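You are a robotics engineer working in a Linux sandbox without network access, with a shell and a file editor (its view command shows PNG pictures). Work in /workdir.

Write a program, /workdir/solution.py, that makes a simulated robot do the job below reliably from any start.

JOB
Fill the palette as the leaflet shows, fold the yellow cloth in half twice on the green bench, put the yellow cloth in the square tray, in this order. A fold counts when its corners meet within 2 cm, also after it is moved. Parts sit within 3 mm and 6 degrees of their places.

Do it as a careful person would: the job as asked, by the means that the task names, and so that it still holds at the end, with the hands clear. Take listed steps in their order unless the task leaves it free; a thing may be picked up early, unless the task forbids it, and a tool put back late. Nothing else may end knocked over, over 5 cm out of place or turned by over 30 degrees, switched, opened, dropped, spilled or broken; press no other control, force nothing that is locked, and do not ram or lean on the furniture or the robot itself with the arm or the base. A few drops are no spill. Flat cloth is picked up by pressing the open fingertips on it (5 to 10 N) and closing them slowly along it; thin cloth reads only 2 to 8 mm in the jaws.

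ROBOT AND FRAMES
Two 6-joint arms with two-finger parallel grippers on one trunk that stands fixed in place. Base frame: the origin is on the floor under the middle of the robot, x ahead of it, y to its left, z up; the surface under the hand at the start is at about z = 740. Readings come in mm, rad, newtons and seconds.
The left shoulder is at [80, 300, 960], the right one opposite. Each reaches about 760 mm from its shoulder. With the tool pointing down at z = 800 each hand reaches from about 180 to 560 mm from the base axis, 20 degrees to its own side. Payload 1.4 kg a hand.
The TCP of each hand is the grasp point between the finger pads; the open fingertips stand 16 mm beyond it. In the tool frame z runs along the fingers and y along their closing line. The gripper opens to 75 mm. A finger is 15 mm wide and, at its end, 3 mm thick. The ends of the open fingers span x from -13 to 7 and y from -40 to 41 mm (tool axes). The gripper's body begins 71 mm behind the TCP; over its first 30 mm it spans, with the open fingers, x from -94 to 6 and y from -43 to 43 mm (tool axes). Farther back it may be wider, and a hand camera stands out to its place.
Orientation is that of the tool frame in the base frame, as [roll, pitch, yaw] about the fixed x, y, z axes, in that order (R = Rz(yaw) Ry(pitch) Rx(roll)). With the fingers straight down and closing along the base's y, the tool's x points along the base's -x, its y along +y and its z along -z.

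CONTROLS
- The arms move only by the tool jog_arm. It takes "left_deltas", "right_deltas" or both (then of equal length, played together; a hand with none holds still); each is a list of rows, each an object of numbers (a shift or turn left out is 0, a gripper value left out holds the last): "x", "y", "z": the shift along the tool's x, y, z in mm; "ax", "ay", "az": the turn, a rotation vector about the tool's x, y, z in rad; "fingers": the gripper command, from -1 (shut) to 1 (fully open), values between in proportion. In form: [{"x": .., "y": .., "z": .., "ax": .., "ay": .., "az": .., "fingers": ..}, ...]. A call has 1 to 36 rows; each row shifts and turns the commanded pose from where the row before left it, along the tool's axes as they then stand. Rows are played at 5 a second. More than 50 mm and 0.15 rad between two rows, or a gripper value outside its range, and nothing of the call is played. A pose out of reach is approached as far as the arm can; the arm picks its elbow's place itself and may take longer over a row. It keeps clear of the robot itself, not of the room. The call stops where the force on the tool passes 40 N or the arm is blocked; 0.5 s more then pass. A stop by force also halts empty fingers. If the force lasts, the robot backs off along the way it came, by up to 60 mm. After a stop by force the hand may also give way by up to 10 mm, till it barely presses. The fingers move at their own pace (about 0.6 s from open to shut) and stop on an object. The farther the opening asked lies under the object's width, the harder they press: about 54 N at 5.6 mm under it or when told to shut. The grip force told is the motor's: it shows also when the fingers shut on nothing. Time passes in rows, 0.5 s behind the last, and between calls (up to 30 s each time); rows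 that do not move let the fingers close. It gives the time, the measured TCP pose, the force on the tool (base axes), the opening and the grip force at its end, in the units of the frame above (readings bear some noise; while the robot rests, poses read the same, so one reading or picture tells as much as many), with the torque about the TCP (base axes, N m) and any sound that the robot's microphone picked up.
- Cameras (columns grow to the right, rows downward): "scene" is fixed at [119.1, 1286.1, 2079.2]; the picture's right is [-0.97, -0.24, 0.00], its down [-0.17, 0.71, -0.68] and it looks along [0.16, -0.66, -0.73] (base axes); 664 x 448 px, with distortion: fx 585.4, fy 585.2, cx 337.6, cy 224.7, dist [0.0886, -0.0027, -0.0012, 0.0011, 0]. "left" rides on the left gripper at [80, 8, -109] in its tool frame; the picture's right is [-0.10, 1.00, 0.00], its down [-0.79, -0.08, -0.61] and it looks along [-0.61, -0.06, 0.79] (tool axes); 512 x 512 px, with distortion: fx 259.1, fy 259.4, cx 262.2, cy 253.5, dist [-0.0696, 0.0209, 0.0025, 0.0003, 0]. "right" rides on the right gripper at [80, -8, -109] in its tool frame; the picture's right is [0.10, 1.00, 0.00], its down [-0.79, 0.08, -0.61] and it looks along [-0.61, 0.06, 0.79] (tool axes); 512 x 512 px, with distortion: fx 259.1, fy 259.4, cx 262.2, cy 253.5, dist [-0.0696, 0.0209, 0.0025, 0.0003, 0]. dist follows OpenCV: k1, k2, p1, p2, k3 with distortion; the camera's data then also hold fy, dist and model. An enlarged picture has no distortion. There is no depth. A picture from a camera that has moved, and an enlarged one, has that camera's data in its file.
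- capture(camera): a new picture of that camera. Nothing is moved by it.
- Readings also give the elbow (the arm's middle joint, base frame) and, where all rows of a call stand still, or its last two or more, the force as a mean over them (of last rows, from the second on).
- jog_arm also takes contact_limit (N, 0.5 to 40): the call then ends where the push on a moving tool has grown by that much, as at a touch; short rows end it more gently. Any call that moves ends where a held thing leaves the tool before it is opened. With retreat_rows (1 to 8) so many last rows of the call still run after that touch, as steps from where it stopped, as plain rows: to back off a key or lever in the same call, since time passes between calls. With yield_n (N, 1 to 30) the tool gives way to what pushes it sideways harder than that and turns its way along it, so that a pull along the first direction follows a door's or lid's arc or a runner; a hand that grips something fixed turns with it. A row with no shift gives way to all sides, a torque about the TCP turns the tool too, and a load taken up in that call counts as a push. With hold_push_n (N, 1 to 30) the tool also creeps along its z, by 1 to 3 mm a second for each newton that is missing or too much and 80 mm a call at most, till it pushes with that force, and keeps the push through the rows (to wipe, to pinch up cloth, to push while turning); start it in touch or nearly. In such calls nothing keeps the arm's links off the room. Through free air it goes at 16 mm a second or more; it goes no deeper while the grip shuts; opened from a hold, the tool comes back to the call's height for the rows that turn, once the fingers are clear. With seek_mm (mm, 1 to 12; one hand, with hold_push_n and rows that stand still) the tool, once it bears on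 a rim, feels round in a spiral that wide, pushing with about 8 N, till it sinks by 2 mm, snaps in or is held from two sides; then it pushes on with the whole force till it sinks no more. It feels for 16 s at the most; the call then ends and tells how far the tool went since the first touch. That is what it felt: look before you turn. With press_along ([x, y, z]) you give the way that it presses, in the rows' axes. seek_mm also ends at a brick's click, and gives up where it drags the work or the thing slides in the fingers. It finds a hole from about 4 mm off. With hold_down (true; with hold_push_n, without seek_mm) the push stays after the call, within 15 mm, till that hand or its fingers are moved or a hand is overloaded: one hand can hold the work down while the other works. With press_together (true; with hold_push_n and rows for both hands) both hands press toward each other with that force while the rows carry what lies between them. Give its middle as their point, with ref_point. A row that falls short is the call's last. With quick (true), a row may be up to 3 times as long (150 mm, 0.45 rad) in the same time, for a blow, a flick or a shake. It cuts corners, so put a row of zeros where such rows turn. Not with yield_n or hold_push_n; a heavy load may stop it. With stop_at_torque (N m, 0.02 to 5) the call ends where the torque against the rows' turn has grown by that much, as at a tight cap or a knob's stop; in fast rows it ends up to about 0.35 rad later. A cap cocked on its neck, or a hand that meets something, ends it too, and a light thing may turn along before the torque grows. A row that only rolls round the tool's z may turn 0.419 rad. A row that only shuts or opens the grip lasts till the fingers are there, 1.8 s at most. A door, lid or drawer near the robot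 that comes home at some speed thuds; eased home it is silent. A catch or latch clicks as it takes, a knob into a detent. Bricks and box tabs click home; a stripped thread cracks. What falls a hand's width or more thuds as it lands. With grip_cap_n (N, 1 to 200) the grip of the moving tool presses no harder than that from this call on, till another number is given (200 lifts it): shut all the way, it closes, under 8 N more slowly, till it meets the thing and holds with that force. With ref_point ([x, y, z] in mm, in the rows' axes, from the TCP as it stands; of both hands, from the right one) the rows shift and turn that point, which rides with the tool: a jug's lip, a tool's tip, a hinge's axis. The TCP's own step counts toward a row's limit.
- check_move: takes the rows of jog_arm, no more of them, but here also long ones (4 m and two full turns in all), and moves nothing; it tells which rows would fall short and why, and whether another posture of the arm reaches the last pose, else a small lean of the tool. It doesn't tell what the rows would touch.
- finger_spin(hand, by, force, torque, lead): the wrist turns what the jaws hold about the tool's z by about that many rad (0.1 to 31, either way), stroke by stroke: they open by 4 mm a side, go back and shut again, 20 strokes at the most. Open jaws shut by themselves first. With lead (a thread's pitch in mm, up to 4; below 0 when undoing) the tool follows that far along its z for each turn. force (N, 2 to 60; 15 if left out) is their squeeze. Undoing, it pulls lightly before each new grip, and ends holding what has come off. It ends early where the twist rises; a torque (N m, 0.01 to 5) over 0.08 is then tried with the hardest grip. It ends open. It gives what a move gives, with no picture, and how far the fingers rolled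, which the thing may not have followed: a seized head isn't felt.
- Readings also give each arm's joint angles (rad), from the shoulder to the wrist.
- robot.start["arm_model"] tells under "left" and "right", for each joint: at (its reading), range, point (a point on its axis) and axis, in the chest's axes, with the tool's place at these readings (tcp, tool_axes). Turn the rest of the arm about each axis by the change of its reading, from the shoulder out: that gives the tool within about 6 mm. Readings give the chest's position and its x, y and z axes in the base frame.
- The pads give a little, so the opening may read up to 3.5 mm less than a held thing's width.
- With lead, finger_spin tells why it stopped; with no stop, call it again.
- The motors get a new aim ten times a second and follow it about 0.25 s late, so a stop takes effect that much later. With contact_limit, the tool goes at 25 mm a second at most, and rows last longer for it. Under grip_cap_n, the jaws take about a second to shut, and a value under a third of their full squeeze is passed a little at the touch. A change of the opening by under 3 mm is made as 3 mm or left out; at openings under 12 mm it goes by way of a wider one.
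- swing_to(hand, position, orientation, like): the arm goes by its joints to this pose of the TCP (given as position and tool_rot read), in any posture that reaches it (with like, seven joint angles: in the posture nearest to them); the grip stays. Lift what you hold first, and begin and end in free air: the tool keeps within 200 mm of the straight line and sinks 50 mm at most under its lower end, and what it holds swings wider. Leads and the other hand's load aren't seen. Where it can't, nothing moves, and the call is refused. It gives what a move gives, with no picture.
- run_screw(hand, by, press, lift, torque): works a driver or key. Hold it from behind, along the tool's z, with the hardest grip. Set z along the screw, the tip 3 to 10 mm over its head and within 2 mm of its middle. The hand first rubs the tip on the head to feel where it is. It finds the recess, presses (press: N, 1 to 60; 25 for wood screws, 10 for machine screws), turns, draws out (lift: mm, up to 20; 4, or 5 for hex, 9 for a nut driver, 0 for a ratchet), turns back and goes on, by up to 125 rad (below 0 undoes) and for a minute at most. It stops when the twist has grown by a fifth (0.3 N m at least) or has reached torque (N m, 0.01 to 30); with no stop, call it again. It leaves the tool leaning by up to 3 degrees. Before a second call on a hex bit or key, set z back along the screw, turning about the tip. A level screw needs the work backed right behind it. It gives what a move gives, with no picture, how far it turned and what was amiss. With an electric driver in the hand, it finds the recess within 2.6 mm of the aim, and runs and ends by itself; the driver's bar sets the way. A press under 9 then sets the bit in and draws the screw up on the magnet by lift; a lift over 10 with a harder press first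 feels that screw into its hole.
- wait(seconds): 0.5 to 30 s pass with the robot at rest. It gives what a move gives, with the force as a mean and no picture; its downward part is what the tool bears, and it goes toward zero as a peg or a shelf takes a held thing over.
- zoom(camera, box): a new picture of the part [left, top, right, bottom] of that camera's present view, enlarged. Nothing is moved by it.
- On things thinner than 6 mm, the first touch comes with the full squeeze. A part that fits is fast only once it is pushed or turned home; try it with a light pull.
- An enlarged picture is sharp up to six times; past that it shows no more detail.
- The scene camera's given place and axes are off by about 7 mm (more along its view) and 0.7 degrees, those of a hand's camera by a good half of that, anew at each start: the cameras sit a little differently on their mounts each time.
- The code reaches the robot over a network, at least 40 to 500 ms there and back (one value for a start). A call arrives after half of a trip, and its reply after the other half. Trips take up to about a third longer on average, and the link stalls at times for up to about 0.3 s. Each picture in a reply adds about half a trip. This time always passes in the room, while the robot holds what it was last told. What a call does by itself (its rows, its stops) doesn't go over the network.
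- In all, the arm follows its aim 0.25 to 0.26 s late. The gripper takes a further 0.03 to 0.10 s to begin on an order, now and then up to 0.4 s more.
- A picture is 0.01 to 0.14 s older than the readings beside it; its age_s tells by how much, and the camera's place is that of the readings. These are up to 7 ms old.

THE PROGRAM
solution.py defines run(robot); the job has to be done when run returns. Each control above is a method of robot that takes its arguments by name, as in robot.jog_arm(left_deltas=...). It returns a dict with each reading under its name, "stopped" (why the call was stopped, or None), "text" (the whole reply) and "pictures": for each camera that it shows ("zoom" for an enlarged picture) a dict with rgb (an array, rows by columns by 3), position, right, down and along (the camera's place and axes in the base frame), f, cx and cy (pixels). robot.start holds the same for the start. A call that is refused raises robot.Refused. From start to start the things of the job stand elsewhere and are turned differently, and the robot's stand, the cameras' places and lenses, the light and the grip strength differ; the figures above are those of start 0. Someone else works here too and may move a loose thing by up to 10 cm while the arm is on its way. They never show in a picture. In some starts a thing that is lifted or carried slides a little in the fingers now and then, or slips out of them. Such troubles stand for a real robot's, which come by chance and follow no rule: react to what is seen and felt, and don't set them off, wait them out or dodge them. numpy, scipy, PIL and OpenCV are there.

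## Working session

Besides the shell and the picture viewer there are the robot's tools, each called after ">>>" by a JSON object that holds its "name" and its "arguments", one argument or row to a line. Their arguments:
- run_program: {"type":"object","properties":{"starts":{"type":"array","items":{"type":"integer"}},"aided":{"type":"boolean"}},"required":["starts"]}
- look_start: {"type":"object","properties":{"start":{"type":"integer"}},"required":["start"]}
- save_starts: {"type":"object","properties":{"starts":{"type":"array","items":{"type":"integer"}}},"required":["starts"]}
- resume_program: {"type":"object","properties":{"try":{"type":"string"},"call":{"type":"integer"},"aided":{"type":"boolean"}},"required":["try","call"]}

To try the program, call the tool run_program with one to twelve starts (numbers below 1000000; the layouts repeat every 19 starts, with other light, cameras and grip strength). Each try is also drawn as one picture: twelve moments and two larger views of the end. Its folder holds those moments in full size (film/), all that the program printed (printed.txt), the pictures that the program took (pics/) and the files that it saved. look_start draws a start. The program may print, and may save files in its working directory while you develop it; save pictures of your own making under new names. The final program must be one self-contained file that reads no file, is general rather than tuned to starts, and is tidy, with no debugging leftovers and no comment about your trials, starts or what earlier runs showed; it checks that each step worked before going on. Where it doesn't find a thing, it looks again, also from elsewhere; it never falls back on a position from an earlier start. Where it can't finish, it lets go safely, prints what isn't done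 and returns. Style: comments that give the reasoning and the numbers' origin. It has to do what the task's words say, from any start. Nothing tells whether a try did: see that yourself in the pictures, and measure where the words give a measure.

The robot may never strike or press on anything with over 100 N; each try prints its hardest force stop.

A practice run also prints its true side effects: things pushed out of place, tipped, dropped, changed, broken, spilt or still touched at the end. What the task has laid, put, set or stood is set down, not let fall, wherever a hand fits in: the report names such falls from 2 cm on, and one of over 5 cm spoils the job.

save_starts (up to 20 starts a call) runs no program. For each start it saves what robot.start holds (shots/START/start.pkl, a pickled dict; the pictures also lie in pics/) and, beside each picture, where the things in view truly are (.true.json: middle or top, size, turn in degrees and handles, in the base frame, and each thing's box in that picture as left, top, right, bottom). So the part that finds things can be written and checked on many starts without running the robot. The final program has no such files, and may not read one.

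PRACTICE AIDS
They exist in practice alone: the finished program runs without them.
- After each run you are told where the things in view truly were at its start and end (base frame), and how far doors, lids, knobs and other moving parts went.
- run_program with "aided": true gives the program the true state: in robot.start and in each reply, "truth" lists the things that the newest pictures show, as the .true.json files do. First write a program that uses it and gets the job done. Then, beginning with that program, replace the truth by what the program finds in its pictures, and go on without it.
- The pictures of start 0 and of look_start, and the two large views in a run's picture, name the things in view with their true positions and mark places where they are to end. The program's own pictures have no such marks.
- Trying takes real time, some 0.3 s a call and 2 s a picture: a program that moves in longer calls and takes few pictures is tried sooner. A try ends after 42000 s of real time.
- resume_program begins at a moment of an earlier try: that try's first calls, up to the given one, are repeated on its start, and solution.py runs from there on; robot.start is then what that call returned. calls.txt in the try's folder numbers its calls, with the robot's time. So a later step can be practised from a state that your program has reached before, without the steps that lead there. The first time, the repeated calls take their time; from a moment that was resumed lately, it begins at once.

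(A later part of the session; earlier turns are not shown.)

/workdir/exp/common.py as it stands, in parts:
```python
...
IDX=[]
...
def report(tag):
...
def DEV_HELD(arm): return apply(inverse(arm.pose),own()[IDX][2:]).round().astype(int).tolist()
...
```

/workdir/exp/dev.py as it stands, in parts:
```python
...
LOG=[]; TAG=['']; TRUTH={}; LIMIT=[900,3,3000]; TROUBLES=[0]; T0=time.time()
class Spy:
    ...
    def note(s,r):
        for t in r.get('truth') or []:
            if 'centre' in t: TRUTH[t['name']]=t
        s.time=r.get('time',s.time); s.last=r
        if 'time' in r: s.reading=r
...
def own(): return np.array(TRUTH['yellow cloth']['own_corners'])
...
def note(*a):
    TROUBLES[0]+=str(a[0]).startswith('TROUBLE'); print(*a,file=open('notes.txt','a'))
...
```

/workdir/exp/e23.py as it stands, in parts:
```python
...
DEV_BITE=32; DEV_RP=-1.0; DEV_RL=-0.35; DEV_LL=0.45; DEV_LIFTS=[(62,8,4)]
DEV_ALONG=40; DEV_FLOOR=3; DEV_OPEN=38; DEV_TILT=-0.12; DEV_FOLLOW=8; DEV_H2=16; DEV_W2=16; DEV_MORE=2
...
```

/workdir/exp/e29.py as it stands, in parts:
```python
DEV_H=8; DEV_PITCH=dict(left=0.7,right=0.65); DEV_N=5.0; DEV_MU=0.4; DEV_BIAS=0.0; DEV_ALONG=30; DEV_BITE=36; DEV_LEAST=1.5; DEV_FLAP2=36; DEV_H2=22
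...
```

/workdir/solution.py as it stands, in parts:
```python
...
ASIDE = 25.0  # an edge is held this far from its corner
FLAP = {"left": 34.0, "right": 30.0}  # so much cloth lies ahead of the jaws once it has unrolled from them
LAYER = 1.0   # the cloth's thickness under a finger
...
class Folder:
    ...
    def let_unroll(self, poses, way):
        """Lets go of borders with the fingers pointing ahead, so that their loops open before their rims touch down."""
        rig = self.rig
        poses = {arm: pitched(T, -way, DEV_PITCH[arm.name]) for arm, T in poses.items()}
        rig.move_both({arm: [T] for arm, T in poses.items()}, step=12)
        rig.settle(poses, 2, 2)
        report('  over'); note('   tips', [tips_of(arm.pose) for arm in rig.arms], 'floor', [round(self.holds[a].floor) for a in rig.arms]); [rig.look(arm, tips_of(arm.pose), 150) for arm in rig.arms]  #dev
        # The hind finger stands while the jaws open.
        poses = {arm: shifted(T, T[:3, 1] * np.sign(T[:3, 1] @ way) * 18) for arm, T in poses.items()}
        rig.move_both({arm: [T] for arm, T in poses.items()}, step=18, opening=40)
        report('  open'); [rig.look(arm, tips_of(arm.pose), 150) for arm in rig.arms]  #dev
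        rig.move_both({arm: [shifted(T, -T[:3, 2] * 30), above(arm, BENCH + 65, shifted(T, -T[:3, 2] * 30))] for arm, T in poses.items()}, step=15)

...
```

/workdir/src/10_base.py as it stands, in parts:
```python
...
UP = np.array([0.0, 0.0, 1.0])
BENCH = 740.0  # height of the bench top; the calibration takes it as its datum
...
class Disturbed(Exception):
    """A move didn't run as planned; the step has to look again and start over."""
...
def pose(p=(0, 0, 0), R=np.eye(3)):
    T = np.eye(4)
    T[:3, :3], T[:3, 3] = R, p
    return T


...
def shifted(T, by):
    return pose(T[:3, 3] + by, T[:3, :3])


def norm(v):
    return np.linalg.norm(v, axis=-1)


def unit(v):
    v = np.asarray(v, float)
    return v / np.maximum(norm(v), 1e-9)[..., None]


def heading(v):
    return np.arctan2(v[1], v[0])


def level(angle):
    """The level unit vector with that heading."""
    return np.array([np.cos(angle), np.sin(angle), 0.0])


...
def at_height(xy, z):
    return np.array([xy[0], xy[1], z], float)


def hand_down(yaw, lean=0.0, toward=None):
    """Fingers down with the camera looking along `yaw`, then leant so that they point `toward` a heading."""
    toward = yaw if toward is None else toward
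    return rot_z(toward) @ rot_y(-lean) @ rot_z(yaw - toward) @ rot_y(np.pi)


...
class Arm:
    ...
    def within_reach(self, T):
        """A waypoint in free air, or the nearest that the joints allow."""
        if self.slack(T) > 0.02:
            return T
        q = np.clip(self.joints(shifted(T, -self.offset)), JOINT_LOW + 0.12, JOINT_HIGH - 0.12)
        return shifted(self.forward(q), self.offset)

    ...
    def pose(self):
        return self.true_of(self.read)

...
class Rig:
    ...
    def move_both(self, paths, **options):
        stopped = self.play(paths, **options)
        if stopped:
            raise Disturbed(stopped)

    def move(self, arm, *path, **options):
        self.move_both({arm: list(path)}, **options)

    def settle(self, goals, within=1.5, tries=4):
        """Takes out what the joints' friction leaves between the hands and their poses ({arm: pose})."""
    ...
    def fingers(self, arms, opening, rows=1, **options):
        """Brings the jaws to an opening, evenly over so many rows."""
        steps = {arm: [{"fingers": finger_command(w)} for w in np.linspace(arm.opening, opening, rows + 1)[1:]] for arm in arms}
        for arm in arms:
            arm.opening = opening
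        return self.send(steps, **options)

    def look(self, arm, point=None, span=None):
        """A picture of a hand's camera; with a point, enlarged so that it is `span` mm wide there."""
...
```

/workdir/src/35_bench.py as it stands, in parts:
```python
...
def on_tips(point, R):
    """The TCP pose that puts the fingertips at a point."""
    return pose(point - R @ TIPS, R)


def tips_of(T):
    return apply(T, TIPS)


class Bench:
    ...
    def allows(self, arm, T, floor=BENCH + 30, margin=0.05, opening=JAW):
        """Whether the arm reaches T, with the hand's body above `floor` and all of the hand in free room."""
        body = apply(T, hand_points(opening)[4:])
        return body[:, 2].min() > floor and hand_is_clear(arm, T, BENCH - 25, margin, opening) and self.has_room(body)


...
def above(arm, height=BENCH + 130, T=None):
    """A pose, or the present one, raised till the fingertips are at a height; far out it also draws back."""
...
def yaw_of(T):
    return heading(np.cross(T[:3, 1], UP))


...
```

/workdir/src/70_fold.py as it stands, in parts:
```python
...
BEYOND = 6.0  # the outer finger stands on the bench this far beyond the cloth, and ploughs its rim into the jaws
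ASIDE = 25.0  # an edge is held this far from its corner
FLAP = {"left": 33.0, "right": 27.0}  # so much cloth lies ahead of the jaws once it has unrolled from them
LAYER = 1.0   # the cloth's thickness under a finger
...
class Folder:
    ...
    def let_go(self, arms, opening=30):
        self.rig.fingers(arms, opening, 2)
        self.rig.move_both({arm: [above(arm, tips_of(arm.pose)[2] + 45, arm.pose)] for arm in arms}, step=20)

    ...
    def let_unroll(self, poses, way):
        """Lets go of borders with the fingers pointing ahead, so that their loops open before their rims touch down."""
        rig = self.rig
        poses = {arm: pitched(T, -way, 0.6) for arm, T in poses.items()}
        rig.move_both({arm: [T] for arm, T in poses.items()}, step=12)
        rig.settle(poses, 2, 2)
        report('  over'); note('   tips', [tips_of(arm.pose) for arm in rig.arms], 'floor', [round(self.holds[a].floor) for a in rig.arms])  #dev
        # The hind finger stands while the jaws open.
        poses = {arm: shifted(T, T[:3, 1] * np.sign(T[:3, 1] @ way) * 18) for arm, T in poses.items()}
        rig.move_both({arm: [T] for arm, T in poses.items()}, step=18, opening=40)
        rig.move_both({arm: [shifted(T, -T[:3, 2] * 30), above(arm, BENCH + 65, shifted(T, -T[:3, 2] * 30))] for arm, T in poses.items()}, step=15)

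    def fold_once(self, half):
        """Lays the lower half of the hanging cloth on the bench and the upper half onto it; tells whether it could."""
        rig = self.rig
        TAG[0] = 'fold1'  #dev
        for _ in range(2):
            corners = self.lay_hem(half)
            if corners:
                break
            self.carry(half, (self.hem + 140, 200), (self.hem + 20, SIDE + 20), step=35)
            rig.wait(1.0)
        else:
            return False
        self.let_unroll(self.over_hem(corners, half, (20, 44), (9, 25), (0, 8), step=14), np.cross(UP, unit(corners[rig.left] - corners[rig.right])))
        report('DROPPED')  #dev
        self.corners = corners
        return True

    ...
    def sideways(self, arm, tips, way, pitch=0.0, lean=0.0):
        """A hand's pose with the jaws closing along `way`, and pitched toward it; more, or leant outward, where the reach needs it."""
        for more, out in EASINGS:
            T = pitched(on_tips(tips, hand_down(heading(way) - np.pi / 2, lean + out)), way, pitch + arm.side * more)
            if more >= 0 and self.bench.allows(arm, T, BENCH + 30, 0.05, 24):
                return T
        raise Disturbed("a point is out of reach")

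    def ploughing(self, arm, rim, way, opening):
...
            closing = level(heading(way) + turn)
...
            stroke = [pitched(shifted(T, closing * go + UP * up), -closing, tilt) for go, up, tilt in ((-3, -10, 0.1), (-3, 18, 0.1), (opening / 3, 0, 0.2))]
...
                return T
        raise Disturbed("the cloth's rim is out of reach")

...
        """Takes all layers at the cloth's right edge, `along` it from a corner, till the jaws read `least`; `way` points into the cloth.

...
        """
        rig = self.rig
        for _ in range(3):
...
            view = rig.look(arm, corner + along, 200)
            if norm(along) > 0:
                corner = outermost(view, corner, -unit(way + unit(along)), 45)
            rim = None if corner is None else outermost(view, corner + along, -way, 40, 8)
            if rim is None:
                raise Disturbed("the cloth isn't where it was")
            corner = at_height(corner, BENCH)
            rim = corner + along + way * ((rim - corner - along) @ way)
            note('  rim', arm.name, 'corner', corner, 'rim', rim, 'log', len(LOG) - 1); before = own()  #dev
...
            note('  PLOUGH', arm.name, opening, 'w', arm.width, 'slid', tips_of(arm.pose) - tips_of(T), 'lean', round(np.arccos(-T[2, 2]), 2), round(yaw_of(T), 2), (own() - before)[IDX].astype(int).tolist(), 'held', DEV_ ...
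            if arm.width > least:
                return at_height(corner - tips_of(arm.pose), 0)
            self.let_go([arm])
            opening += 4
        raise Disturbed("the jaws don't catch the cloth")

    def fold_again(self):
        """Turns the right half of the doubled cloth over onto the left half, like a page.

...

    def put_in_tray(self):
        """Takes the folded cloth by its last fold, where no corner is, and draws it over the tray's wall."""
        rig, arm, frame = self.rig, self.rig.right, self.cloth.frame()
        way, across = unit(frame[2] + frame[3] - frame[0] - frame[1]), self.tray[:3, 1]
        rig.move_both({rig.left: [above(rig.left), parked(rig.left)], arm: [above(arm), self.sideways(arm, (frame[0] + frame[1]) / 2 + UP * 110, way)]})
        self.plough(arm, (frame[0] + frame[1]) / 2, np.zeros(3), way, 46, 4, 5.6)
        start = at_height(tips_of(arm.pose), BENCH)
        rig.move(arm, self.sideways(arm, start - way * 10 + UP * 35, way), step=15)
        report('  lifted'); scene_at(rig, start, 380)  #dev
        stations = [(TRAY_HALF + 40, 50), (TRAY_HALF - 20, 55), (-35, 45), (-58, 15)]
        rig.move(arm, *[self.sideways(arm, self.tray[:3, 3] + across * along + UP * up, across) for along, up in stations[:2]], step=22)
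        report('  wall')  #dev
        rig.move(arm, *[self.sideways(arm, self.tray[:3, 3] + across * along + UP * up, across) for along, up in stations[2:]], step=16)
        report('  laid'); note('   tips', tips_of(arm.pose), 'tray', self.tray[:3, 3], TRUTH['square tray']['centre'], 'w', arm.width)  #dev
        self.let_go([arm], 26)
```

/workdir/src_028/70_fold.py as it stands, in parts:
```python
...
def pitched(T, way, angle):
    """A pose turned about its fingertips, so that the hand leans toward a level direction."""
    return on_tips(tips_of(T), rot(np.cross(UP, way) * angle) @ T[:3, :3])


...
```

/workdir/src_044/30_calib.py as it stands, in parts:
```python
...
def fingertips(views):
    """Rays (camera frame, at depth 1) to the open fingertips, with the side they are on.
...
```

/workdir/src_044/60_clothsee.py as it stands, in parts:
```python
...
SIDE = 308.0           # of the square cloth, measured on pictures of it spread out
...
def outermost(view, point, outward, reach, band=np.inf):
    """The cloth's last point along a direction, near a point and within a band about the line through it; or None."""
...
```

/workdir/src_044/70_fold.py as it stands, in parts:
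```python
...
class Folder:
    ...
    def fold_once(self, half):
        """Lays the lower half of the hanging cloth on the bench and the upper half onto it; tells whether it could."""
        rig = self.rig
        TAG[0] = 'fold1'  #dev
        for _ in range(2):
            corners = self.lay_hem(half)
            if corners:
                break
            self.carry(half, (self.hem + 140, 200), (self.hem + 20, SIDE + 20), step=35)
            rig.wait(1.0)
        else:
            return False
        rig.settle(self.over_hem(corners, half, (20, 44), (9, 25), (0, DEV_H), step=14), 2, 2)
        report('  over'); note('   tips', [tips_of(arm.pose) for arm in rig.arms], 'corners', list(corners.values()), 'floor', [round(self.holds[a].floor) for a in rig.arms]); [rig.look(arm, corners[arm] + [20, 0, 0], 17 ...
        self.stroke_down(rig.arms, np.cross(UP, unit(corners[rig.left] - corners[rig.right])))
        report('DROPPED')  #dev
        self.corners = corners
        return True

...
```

View /workdir/v/a.png

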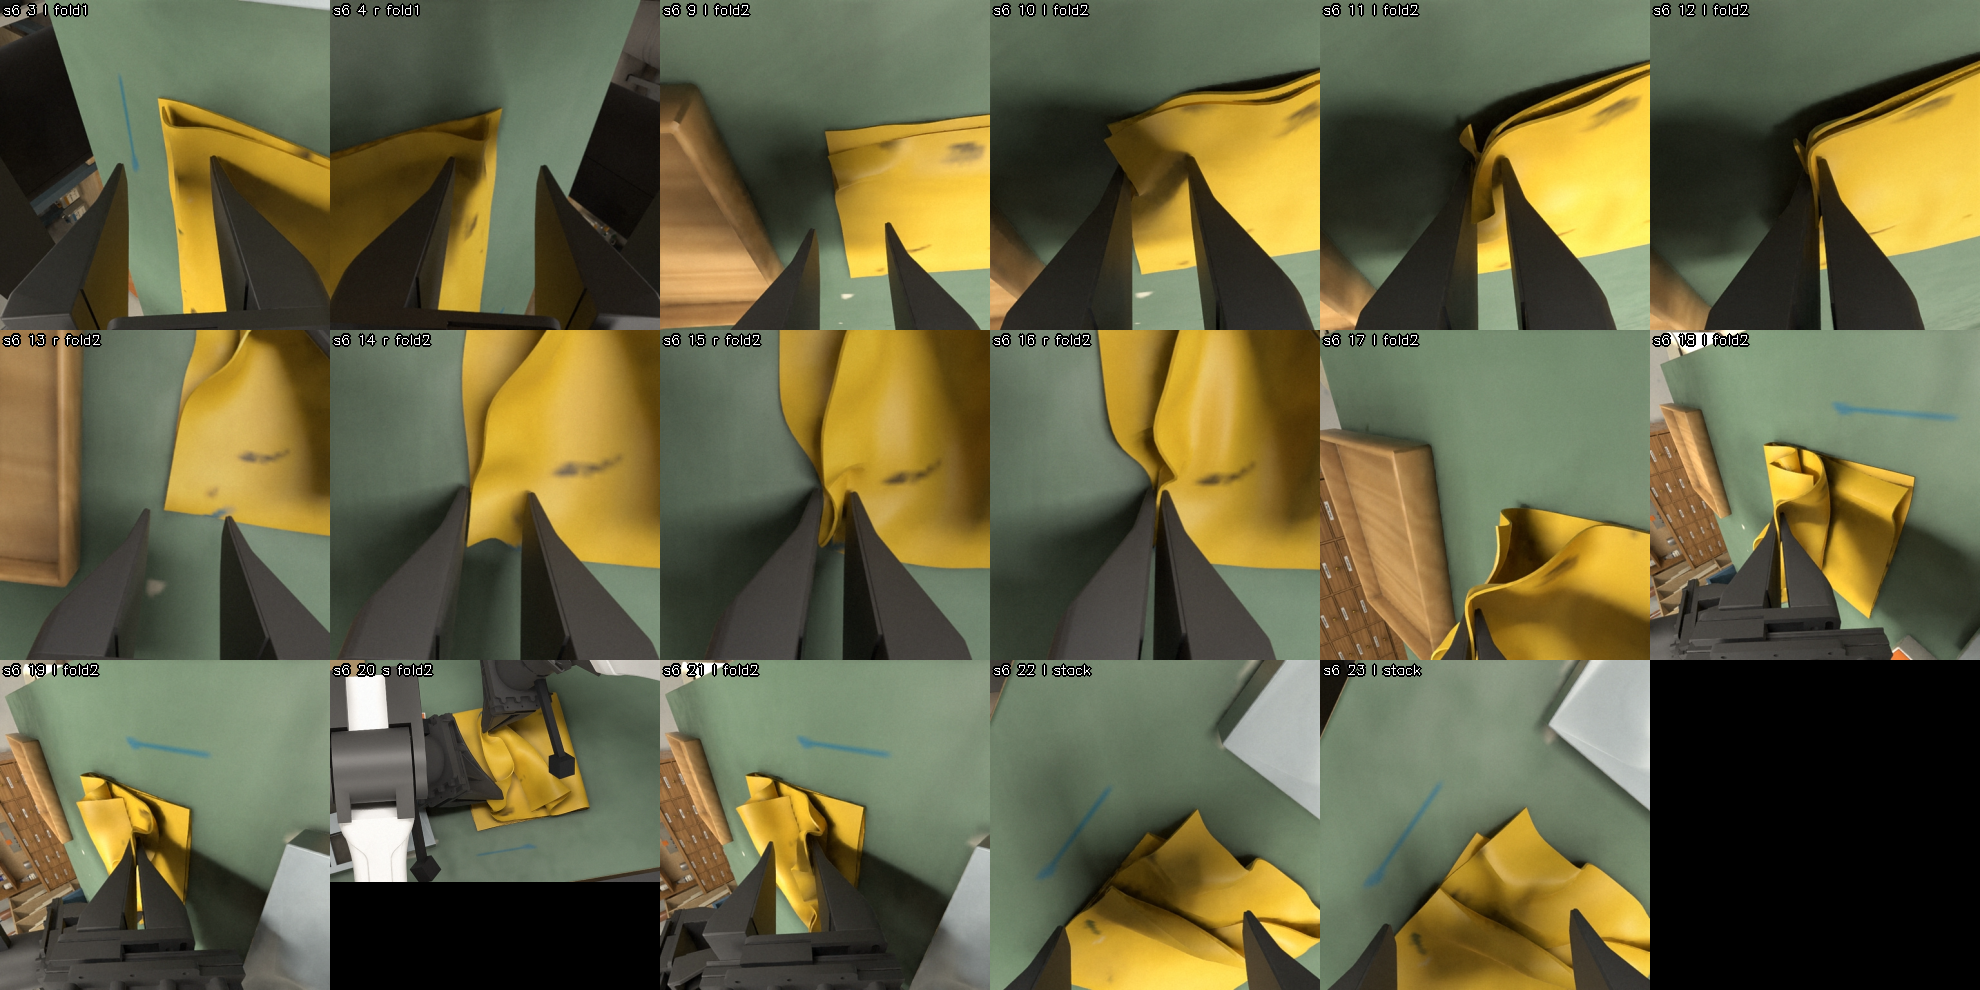

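```bash
cd /workdir
python3 - <<'E'
p='src/70_fold.py'; s=open(p).read()
a=s.index('    def ploughing('); b=s.index('    def put_in_tray(')
new='''    def ploughing(self, arm, rim, way, opening):
        """The level stance from which a hand ploughs a rim, leant and turned outward as far as the whole stroke needs."""
        for lean, turn in sorted(((lean, turn) for lean in np.arange(18) / 20 for turn in np.arange(6) * -0.15), key=lambda each: each[0] - 0.5 * each[1]):
            closing = level(heading(way) + turn)
            T = on_tips(rim + closing * (opening / 2 - BEYOND + 4 * turn), hand_down(heading(closing) - np.pi / 2, lean))
            stroke = [pitched(shifted(T, closing * go + UP * up), -closing, tilt) for go, up, tilt in ((-3, -10, 0.1), (-3, 18, 0.1), (opening / 3, 0, 0.2))]
            if all(self.bench.allows(arm, each, BENCH + 10, 0.04, opening) for each in stroke):
                return T
        raise Disturbed("the cloth's rim is out of reach")

    def plough(self, arm, corner, along, way, opening, layers, least):
        """Takes all layers at the cloth's right edge, `along` it from a corner, till the jaws read `least`; `way` points into the cloth.

        Gives the corner's place, as it lay before, from the fingertips.
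        """
        rig = self.rig
        for _ in range(3):
            rig.move(arm, above(arm, BENCH + 45, self.ploughing(arm, corner + along, way, opening)), opening=opening)
            view = rig.look(arm, corner + along, 200)
            if norm(along) > 0:
                corner = outermost(view, corner, -unit(way + unit(along)), 45)
            rim = None if corner is None else outermost(view, corner + along, -way, 40, 8)
            if rim is None:
                raise Disturbed("the cloth isn't where it was")
            corner = at_height(corner, BENCH)
            rim = corner + along + way * ((rim - corner - along) @ way)
            note('  rim', arm.name, 'corner', corner, 'rim', rim, 'log', len(LOG) - 1); before = own()  #dev
            T = self.ploughing(arm, rim, way, opening)
            DEV_SHOVE(rig, arm, T, opening, LAYER * layers)
            note('  PLOUGH', arm.name, opening, 'w', arm.width, 'slid', tips_of(arm.pose) - tips_of(T), 'lean', round(np.arccos(-T[2, 2]), 2), round(yaw_of(T), 2), (own() - before)[IDX].astype(int).tolist(), 'held', DEV_HELD(arm))  #dev
            if arm.width > least:
                return at_height(corner - tips_of(arm.pose), 0)
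            self.let_go([arm])
            opening += 4
        raise Disturbed("the jaws don't catch the cloth")

    def fold_again(self):
        """Turns the right half of the doubled cloth over onto the left half, like a page.

        Only an upright hand ploughs up both layers, so the right one takes the corners. The left one,
        which has to lean to get there, takes the first fold's end, where the layers are one.
        """
        rig, frame = self.rig, self.cloth.frame()
        left, right = rig.arms
        way = unit(frame[2] + frame[3] - frame[0] - frame[1])
        far = np.cross(way, UP)
        rig.move_both({right: [above(right), self.sideways(right, frame[0] - way * 150 + far * 20 + UP * 110, way, -0.5)],
                       left: [above(left), self.sideways(left, frame[1] + way * 110 + UP * 110, way)]}, opening=40)
        rig.move(left, self.sideways(left, frame[1] - far * 22 + UP * 90, way))
        self.plough(left, frame[1], -far * 18, way, DEV_BITE_L, 2, 1.2)
        starts = {left: at_height(tips_of(left.pose), BENCH)}
        # Pitched to the left, this hand makes room for the other one.
        rig.move(left, *[self.sideways(left, starts[left] + UP * 13, way, pitch, 0.1) for pitch in (0.4, 0.95)], step=15)
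        report('  pitched')  #dev
        corner = self.plough(right, frame[0], far * DEV_ALONG, way, DEV_BITE, 2, DEV_LEAST)
        starts[right] = at_height(tips_of(right.pose), BENCH)
        apart = {arm: (start - starts[right]) @ far for arm, start in starts.items()}
        flaps = {right: DEV_FLAP2, left: DEV_BITE_L}
        # How each hand is pitched and leant, at the start and at the end.
        turns = {right: np.array([(-0.3, 0.0), (0.0, 0.15)]), left: np.array([(0.95, 0.1), (0.95, 0.0)])}
        lower = frame[3]

        def over(short, up):
            """The hands' poses `short` of where the cloth in their jaws would end on the lower corners."""
            share = 1 - short / (SIDE - 64)
            ends = {arm: at_height(lower, BENCH) - way * flaps[arm] + far * (apart[arm] - corner @ far) for arm in starts}
            return {arm: self.sideways(arm, start + share * (ends[arm] - start) + UP * up, way,
                                       *turns[arm][0] + share * (turns[arm][1] - turns[arm][0])) for arm, start in starts.items()}

        def go(*stations, step=22):
            rig.move_both({arm: [over(*station)[arm] for station in stations] for arm in rig.arms}, step=step)
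            if min(left.width, right.width) < 1:
                raise Disturbed("the cloth slipped out of a hand")

        go((238, 28), (215, 62), step=15)
        report('  up'); note('   held', DEV_HELD(right)); rig.look(right, starts[right] + corner, 200)  #dev
        # The fold rolls only one way, so the page stays some 12 mm slack till the lower corners have been seen.
        go((170, 95), (120, 105), (75, 100), (48, 80), (36, 60))
        seen = outermost(rig.look(right, lower, 200), lower + UP * 3, unit(way - far), 50)
        report('  close'); note('   lower', lower, 'seen', seen, 'log', len(LOG) - 1, 'corner', corner, 'held', DEV_HELD(right))  #dev
        lower = lower if seen is None else seen
        go((10, 38), (0, DEV_H2), step=12)
        rig.settle(over(0, DEV_H2), 2.5, 1)
        report('  over'); note('   tips', [tips_of(arm.pose) for arm in rig.arms], 'pitch %.2f' % (right.pose[:3, 2] @ way)); rig.look(right, lower, 180)  #dev
        # The left hand draws back along its fingers, which unrolls the loop that it held.
        rig.fingers([left], 24, 2)
        rig.move(left, shifted(left.pose, UP * 10 - left.pose[:3, 2] * 45), shifted(left.pose, UP * 70 + way * 85), step=14)
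        report('  left off')  #dev
        T = shifted(right.pose, way * 18)
        rig.move(right, T, step=9, opening=40)
        report('  open'); rig.look(right, lower, 180)  #dev
        rig.move(right, *[arm_T for arm_T in (right.within_reach(shifted(T, way * DEV_STROKE + UP * 3)), above(right, BENCH + 70, shifted(T, way * DEV_STROKE)))], step=12)
        report('  free')  #dev
        rig.move_both({arm: [above(arm, BENCH + 100, shifted(arm.pose, way * arm.side * 30))] for arm in starts})
        return lower

'''
s=s[:a]+new+s[b:]
s=s.replace("DEV_PITCH[arm.name]","0.6").replace("(0, DEV_H), step=14)","(0, 8), step=14)").replace('FLAP = {"left": 34.0, "right": 30.0}','FLAP = {"left": 33.0, "right": 27.0}')
s=s.replace('''[rig.look(arm, tips_of(arm.pose), 150) for arm in rig.arms]  #dev
        # The hind''','''  #dev
        # The hind''').replace("for a in rig.arms]);   #dev","for a in rig.arms])  #dev").replace("        report('  open'); [rig.look(arm, tips_of(arm.pose), 150) for arm in rig.arms]  #dev\n","")
open(p,'w').write(s)
E
grep -n "room\|TROUBLE" runs/044_start9/notes.txt | cut -c1-200; grep -n -A3 "peeled" runs/044_start{7,13,16,17,4}/notes.txt | cut -c1-260; cat src/50_tray.py; cat exp/t5.py | head -50
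```

```text
1:room [439.  30. 740.] tray [ 394. -240.  745.] -0.16 goal [ 371. -309.  745.] true [395.0, -236.0, 755.0] end -402
2:room [439.  30. 740.] tray [ 379. -309.  745.] 0.0 goal [ 371. -309.  745.] true [380.0, -304.0, 755.0] end -405
runs/044_start7/notes.txt:35:  peeled [[324, 261, 854], [298, 81, 741], [499, -88, 741], [535, 209, 741]] d [214 245 263 269 299 406] 0.58 885.0
runs/044_start7/notes.txt-36-   guess [316.3  22.  740. ] [(array([296.2,  77.7, 741.5]), np.float64(0.3))] log 23
runs/044_start7/notes.txt-37-TAKE [('right', True, 1.0, 1, 4)]
runs/044_start7/notes.txt-38-  sight right True [296.2  77.7 740. ] [  4.7 -10.5   0. ] true [1.8 3.3 1. ] log 25
--
runs/044_start7/notes.txt:55:  peeled [[306, 273, 855], [343, 105, 744], [357, -96, 741], [454, 168, 741]] d [128 202 205 214 281 390] 0.45 888.0
runs/044_start7/notes.txt-56-   guess [303.7  18.  740. ] [(array([260.9,  29.1, 741.5]), np.float64(1.7))] log 31
runs/044_start7/notes.txt-57-TAKE [('right', True, 1.0, 1, 112)]
runs/044_start7/notes.txt-58-  sight right True [260.9  29.1 740. ] [0.1 4.3 0. ] true [82.1 75.9  4. ] log 33
--
runs/044_start13/notes.txt:35:  peeled [[365, 265, 887], [346, 122, 741], [515, -63, 741], [544, 245, 743]] d [205 231 233 251 309 389] 0.63 887.0
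runs/044_start13/notes.txt-36-   guess [341.   44.3 740. ] [(array([311.8,  49.9, 741.5]), np.float64(1.8))] log 23
runs/044_start13/notes.txt-37-TAKE [('right', True, 1.0, 1, 80)]
runs/044_start13/notes.txt-38-  sight right True [311.8  49.9 740. ] [0.  4.8 0. ] true [34.2 72.1  1. ] log 25
--
runs/044_start13/notes.txt:54:  peeled [[271, 296, 853], [275, 115, 744], [385, -77, 741], [474, 224, 741]] d [211 221 227 243 314 406] 0.62 887.0
runs/044_start13/notes.txt-55-   guess [263.4  47.8 740. ] [] log 37
runs/044_start13/notes.txt-56-TROUBLE no second corner comes out of the cloth [('spread', 2065), ('take_near_edge', 2057), ('peel', 2036)]
runs/044_start13/notes.txt-57-SEEN [[473, 92, 750], [343, 53, 742], [386, -78, 741], [338, 175, 749]] d [122 136 138 158 191 258] 0.34 796.0
--
runs/044_start16/notes.txt:32:  peeled [[365, 287, 855], [350, 214, 758], [414, 16, 743], [522, 149, 741]] d [122 171 185 209 238 297] 0.36 907.0
runs/044_start16/notes.txt-33-   guess [353.4  50.2 740. ] [(array([414. ,  18.8, 741.5]), np.float64(0.1))] log 29
runs/044_start16/notes.txt-34-TAKE [('right', True, 1.0, 2, 4)]
runs/044_start16/notes.txt-35-  sight right True [414.   18.8 740. ] [ 0.4 -0.4  0. ] true [-0.  -2.8  3. ] log 31
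--
runs/044_start17/notes.txt:33:  peeled [[279, -76, 741], [343, -231, 858], [526, -190, 741], [518, 85, 771]] d [204 221 272 277 290 372] 0.5 887.0
runs/044_start17/notes.txt-34-   guess [335.2   4.  740. ] [(array([278.9, -79.2, 741.5]), np.float64(0.1))] log 23
runs/044_start17/notes.txt-35-TROUBLE no second corner comes out of the cloth [('spread', 2065), ('take_near_edge', 2057), ('peel', 2036)]
runs/044_start17/notes.txt-36-SEEN [[304, 82, 741], [469, 54, 773], [307, -91, 750], [551, 69, 742]] d [ 89 170 173 219 247 292] 0.33 787.0
--
runs/044_start4/notes.txt:30:  peeled [[355, 208, 863], [260, 14, 741], [548, -101, 747], [523, 84, 741]] d [187 242 248 272 310 382] 0.63 880.0
runs/044_start4/notes.txt-31-   guess [338.8 -31.6 740. ] [(array([260.1,  16. , 741.5]), np.float64(0.2)), (array([282.5,   2.5, 741.5]), np.float64(3.5)), (array([306.3, -10.9, 741.5]), np.float64(6.9))] log 23
runs/044_start4/notes.txt-32-TAKE [('right', True, 1.0, 1, 2)]
runs/044_start4/notes.txt-33-  sight right True [260.1  16.  740. ] [-0.6  0.   0. ] true [-0.1 -2.   1. ] log 25


# ------------------------------------------------------------------ the tray

TRAY_HALF, TRAY_WALL = 110.0, 6.0
TRAY_FLOOR, TRAY_TOP = BENCH + 5, BENCH + 30


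def find_tray(views):
    """The tray's pose at the height of its floor, turned by less than 45 degrees."""
    def shape(x, y):
        out = np.maximum(abs(x), abs(y)) - TRAY_HALF
        band, around = (out > -18) & (out < 0), (out >= 0) & (out < 18)
        return band / band.sum() - around / around.sum()

    # Upright walls stand where the pictures show wood both at their foot and at their top.
    grid = Bench.grid
    wood, other = np.zeros((2,) + grid.shape)
    for view in views:
        green, wooden, _ = materials(view)
        wood += view.from_above(wooden, grid, TRAY_TOP)
        other += np.maximum(view.from_above(green, grid, BENCH), view.from_above(green, grid, TRAY_TOP))
    score, T = match_shape(np.clip(wood, 0, 1) * np.clip(1 - other, 0, 1), grid, shape, 185, np.arange(-45, 45, 1.5) * DEG)
    if score < 0.55:
        raise Disturbed("the tray is nowhere to be seen")
    return shifted(T, UP * TRAY_FLOOR)


def slide_tray(rig, bench, tray, goal):
    """Takes the tray by its right wall, and slides it along the bench to another pose: sideways first, then in or out."""
    arm = rig.right
    wall = at_height(apply(tray, [0, TRAY_WALL / 2 - TRAY_HALF, 0]), TRAY_TOP - 14)
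    moves = [T @ inverse(tray) for T in (shifted(goal, [tray[0, 3] - goal[0, 3], 0, 0]), goal)]
    ways = [(cost, T) for cost, T in stances(bench, arm, wall, heading(tray[:3, 1]))
            if all(bench.allows(arm, move @ T, BENCH + 25, 0.04) for move in moves)]
    if not ways:
        raise Disturbed("the hand can't get at the tray")
    T = min(ways, key=lambda way: way[0])[1]
    rig.move(arm, above(arm), above(arm, BENCH + 90, T), shifted(T, UP * 30), opening=26)
    rig.settle({arm: shifted(T, UP * 30)}, 2, 2)
    rig.move(arm, T, step=10)
    rig.fingers([arm], 0)
    held = 2 < arm.width < 10
    if held:
        rig.move(arm, *[move @ T for move in moves], step=15)
    rig.fingers([arm], 22)
    rig.move(arm, shifted(arm.pose, UP * 30), above(arm), step=25)
    if not held:
        raise Disturbed("the jaws didn't close on the tray")
"kinematic dry run of plan v4 with hand-to-hand clearance: t5.py RUN:START[:y[:turn]] ..."
import sys,os,re; sys.path.insert(0,'/workdir/exp'); from fake import *
from scipy.spatial import cKDTree
import itertools
def surf(P,n=7):
    P=np.array(P,float); out=[]
    from scipy.spatial import ConvexHull
    for t in ConvexHull(P).simplices:
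        a,b,c=P[t]; m=int(max(np.linalg.norm(a-b),np.linalg.norm(a-c),np.linalg.norm(c-b))/n)+2
        out+=[a+(b-a)*i/m+(c-a)*j/m for i in range(m+1) for j in range(m+1-i)]
    return np.unique(np.round(np.array(out)/4)*4,axis=0)
box=lambda x,y,z:list(itertools.product(x,y,z))
for arg in sys.argv[1:]:
    run_,n,*rest=arg.split(':'); n=int(n)
    os.makedirs(f'/tmp/f/099_start{n}',exist_ok=True); os.chdir(f'/tmp/f/099_start{n}'); os.system('rm -f *')
    G={}; exec(compile(open('/workdir/solution.py').read(),'solution.py','exec'),G); globals().update({k:v for k,v in G.items() if k not in('G','n')})
    fk=Fake(n,G); rig,pal=setup(fk); fk.rig=rig; LIMIT[:]=[1e5,100,1e5]; Lf,R=rig.arms
    BODY=np.vstack([surf(box((-94,10),(-43,43),(-68,-101))),surf(box((-95,10),(-52,52),(-101,-170))),surf(box((10,100),(-30,30),(-92,-135))),surf(box((-95,5),(-45,45),(-170,-280)))]); FP=np.vstack([surf(f) for f in FINGER])
    worst={}
    def watch():
        P=[apply(a.true_of(fk.T[a.name]),np.vstack([BODY]+[(FP+[0,fk.w[a.name]/2,0])*[1,s,1] for s in (-1,1)])) for a in rig.arms]
        w=norm(apply(fk.T['left'],-WRIST_TO_TCP)-apply(fk.T['right'],-WRIST_TO_TCP))
        d=cKDTree(P[0]).query(P[1],distance_upper_bound=99)[0].min() if w<400 else 99
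        if d<int(os.environ.get('SHOW',0)):
            dd,ii=cKDTree(P[0]).query(P[1]); j=dd.argmin(); print('     ',rig.robot.calls,round(d),[(tips_of(a.true_of(fk.T[a.name])).round(),apply(inverse(a.true_of(fk.T[a.name])),p).round()) for a,p in zip(rig.arms,(P[0][ii[j]],P[1][j]))])
        for k,v in (('gap',d),('wrist',w),('x',min(p[p[:,2]<850,0].min(initial=999) for p in P))):
            if v<worst.get(k,(1e9,))[0]: worst[k]=(round(min(v,999)),rig.robot.calls)
    fk.watch=watch
    L=pickle.load(open(f'/workdir/runs/{run_}_start{n}/log.pkl','rb'))
    def mk(l):
        a=getattr(rig,l['cam']); r,w=a.read,a.width; a.read=l['read']; a.width=l['width']; v=View(l['pic'],a); a.read,a.width=r,w; return v
    txt=open(f'/workdir/runs/{run_}_start{n}/notes.txt').read(); ns=list(map(int,re.findall(r' log (\d+) t',txt))); TRUTH.update(L[ns[0]-1]['truth'])
    F=Folder(rig,pal); B=Bench([mk(l) for l in L[:6]],pal)
    def attempt(name,f):
        t=fk.t; worst.clear()
        try: f(); print('  ',name,'ok',round(fk.t-t),worst)
        except Exception as e:
            print('  ',name,repr(e),[(x.name,x.lineno) for x in traceback.extract_tb(e.__traceback__)][2:])
    G['survey']=lambda *a:B; st=G['slide_tray']
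    def st2(r,b,t,g): fk.shut=6; st(r,b,t,g); fk.shut=2; G['find_tray']=lambda v:g
    G['slide_tray']=st2
    attempt('room',F.make_room); print(n,F.place,F.tray_home[:3,3],F.tray[:3,3],round(F.bench.near),round(B.right_end),B.far[np.searchsorted(B.grid.low[1]+np.arange(len(B.far))*3,[-450,-350,-250,-100,0,100])])
    if rest: F.place[1]=float(rest[0])
    turn=float(rest[1]) if len(rest)>1 else 0
    F.cloth=Cloth([mk(l) for l in L[ns[0]-4:ns[0]]])
    def true(C): TRUTH['yellow cloth']=dict(TRUTH['yellow cloth'],own_corners=np.array(C).tolist())
    sq=lambda m,hx,hy,a=0:np.array([m+rot_z(a)@[x*hx,y*hy,0] for x,y in ((-1,-1),(1,-1),(1,1),(-1,1))])
    G['outermost']=lambda v,p,*a:p
    if not rest:
        attempt('clear',lambda:dev_clear(F))
```

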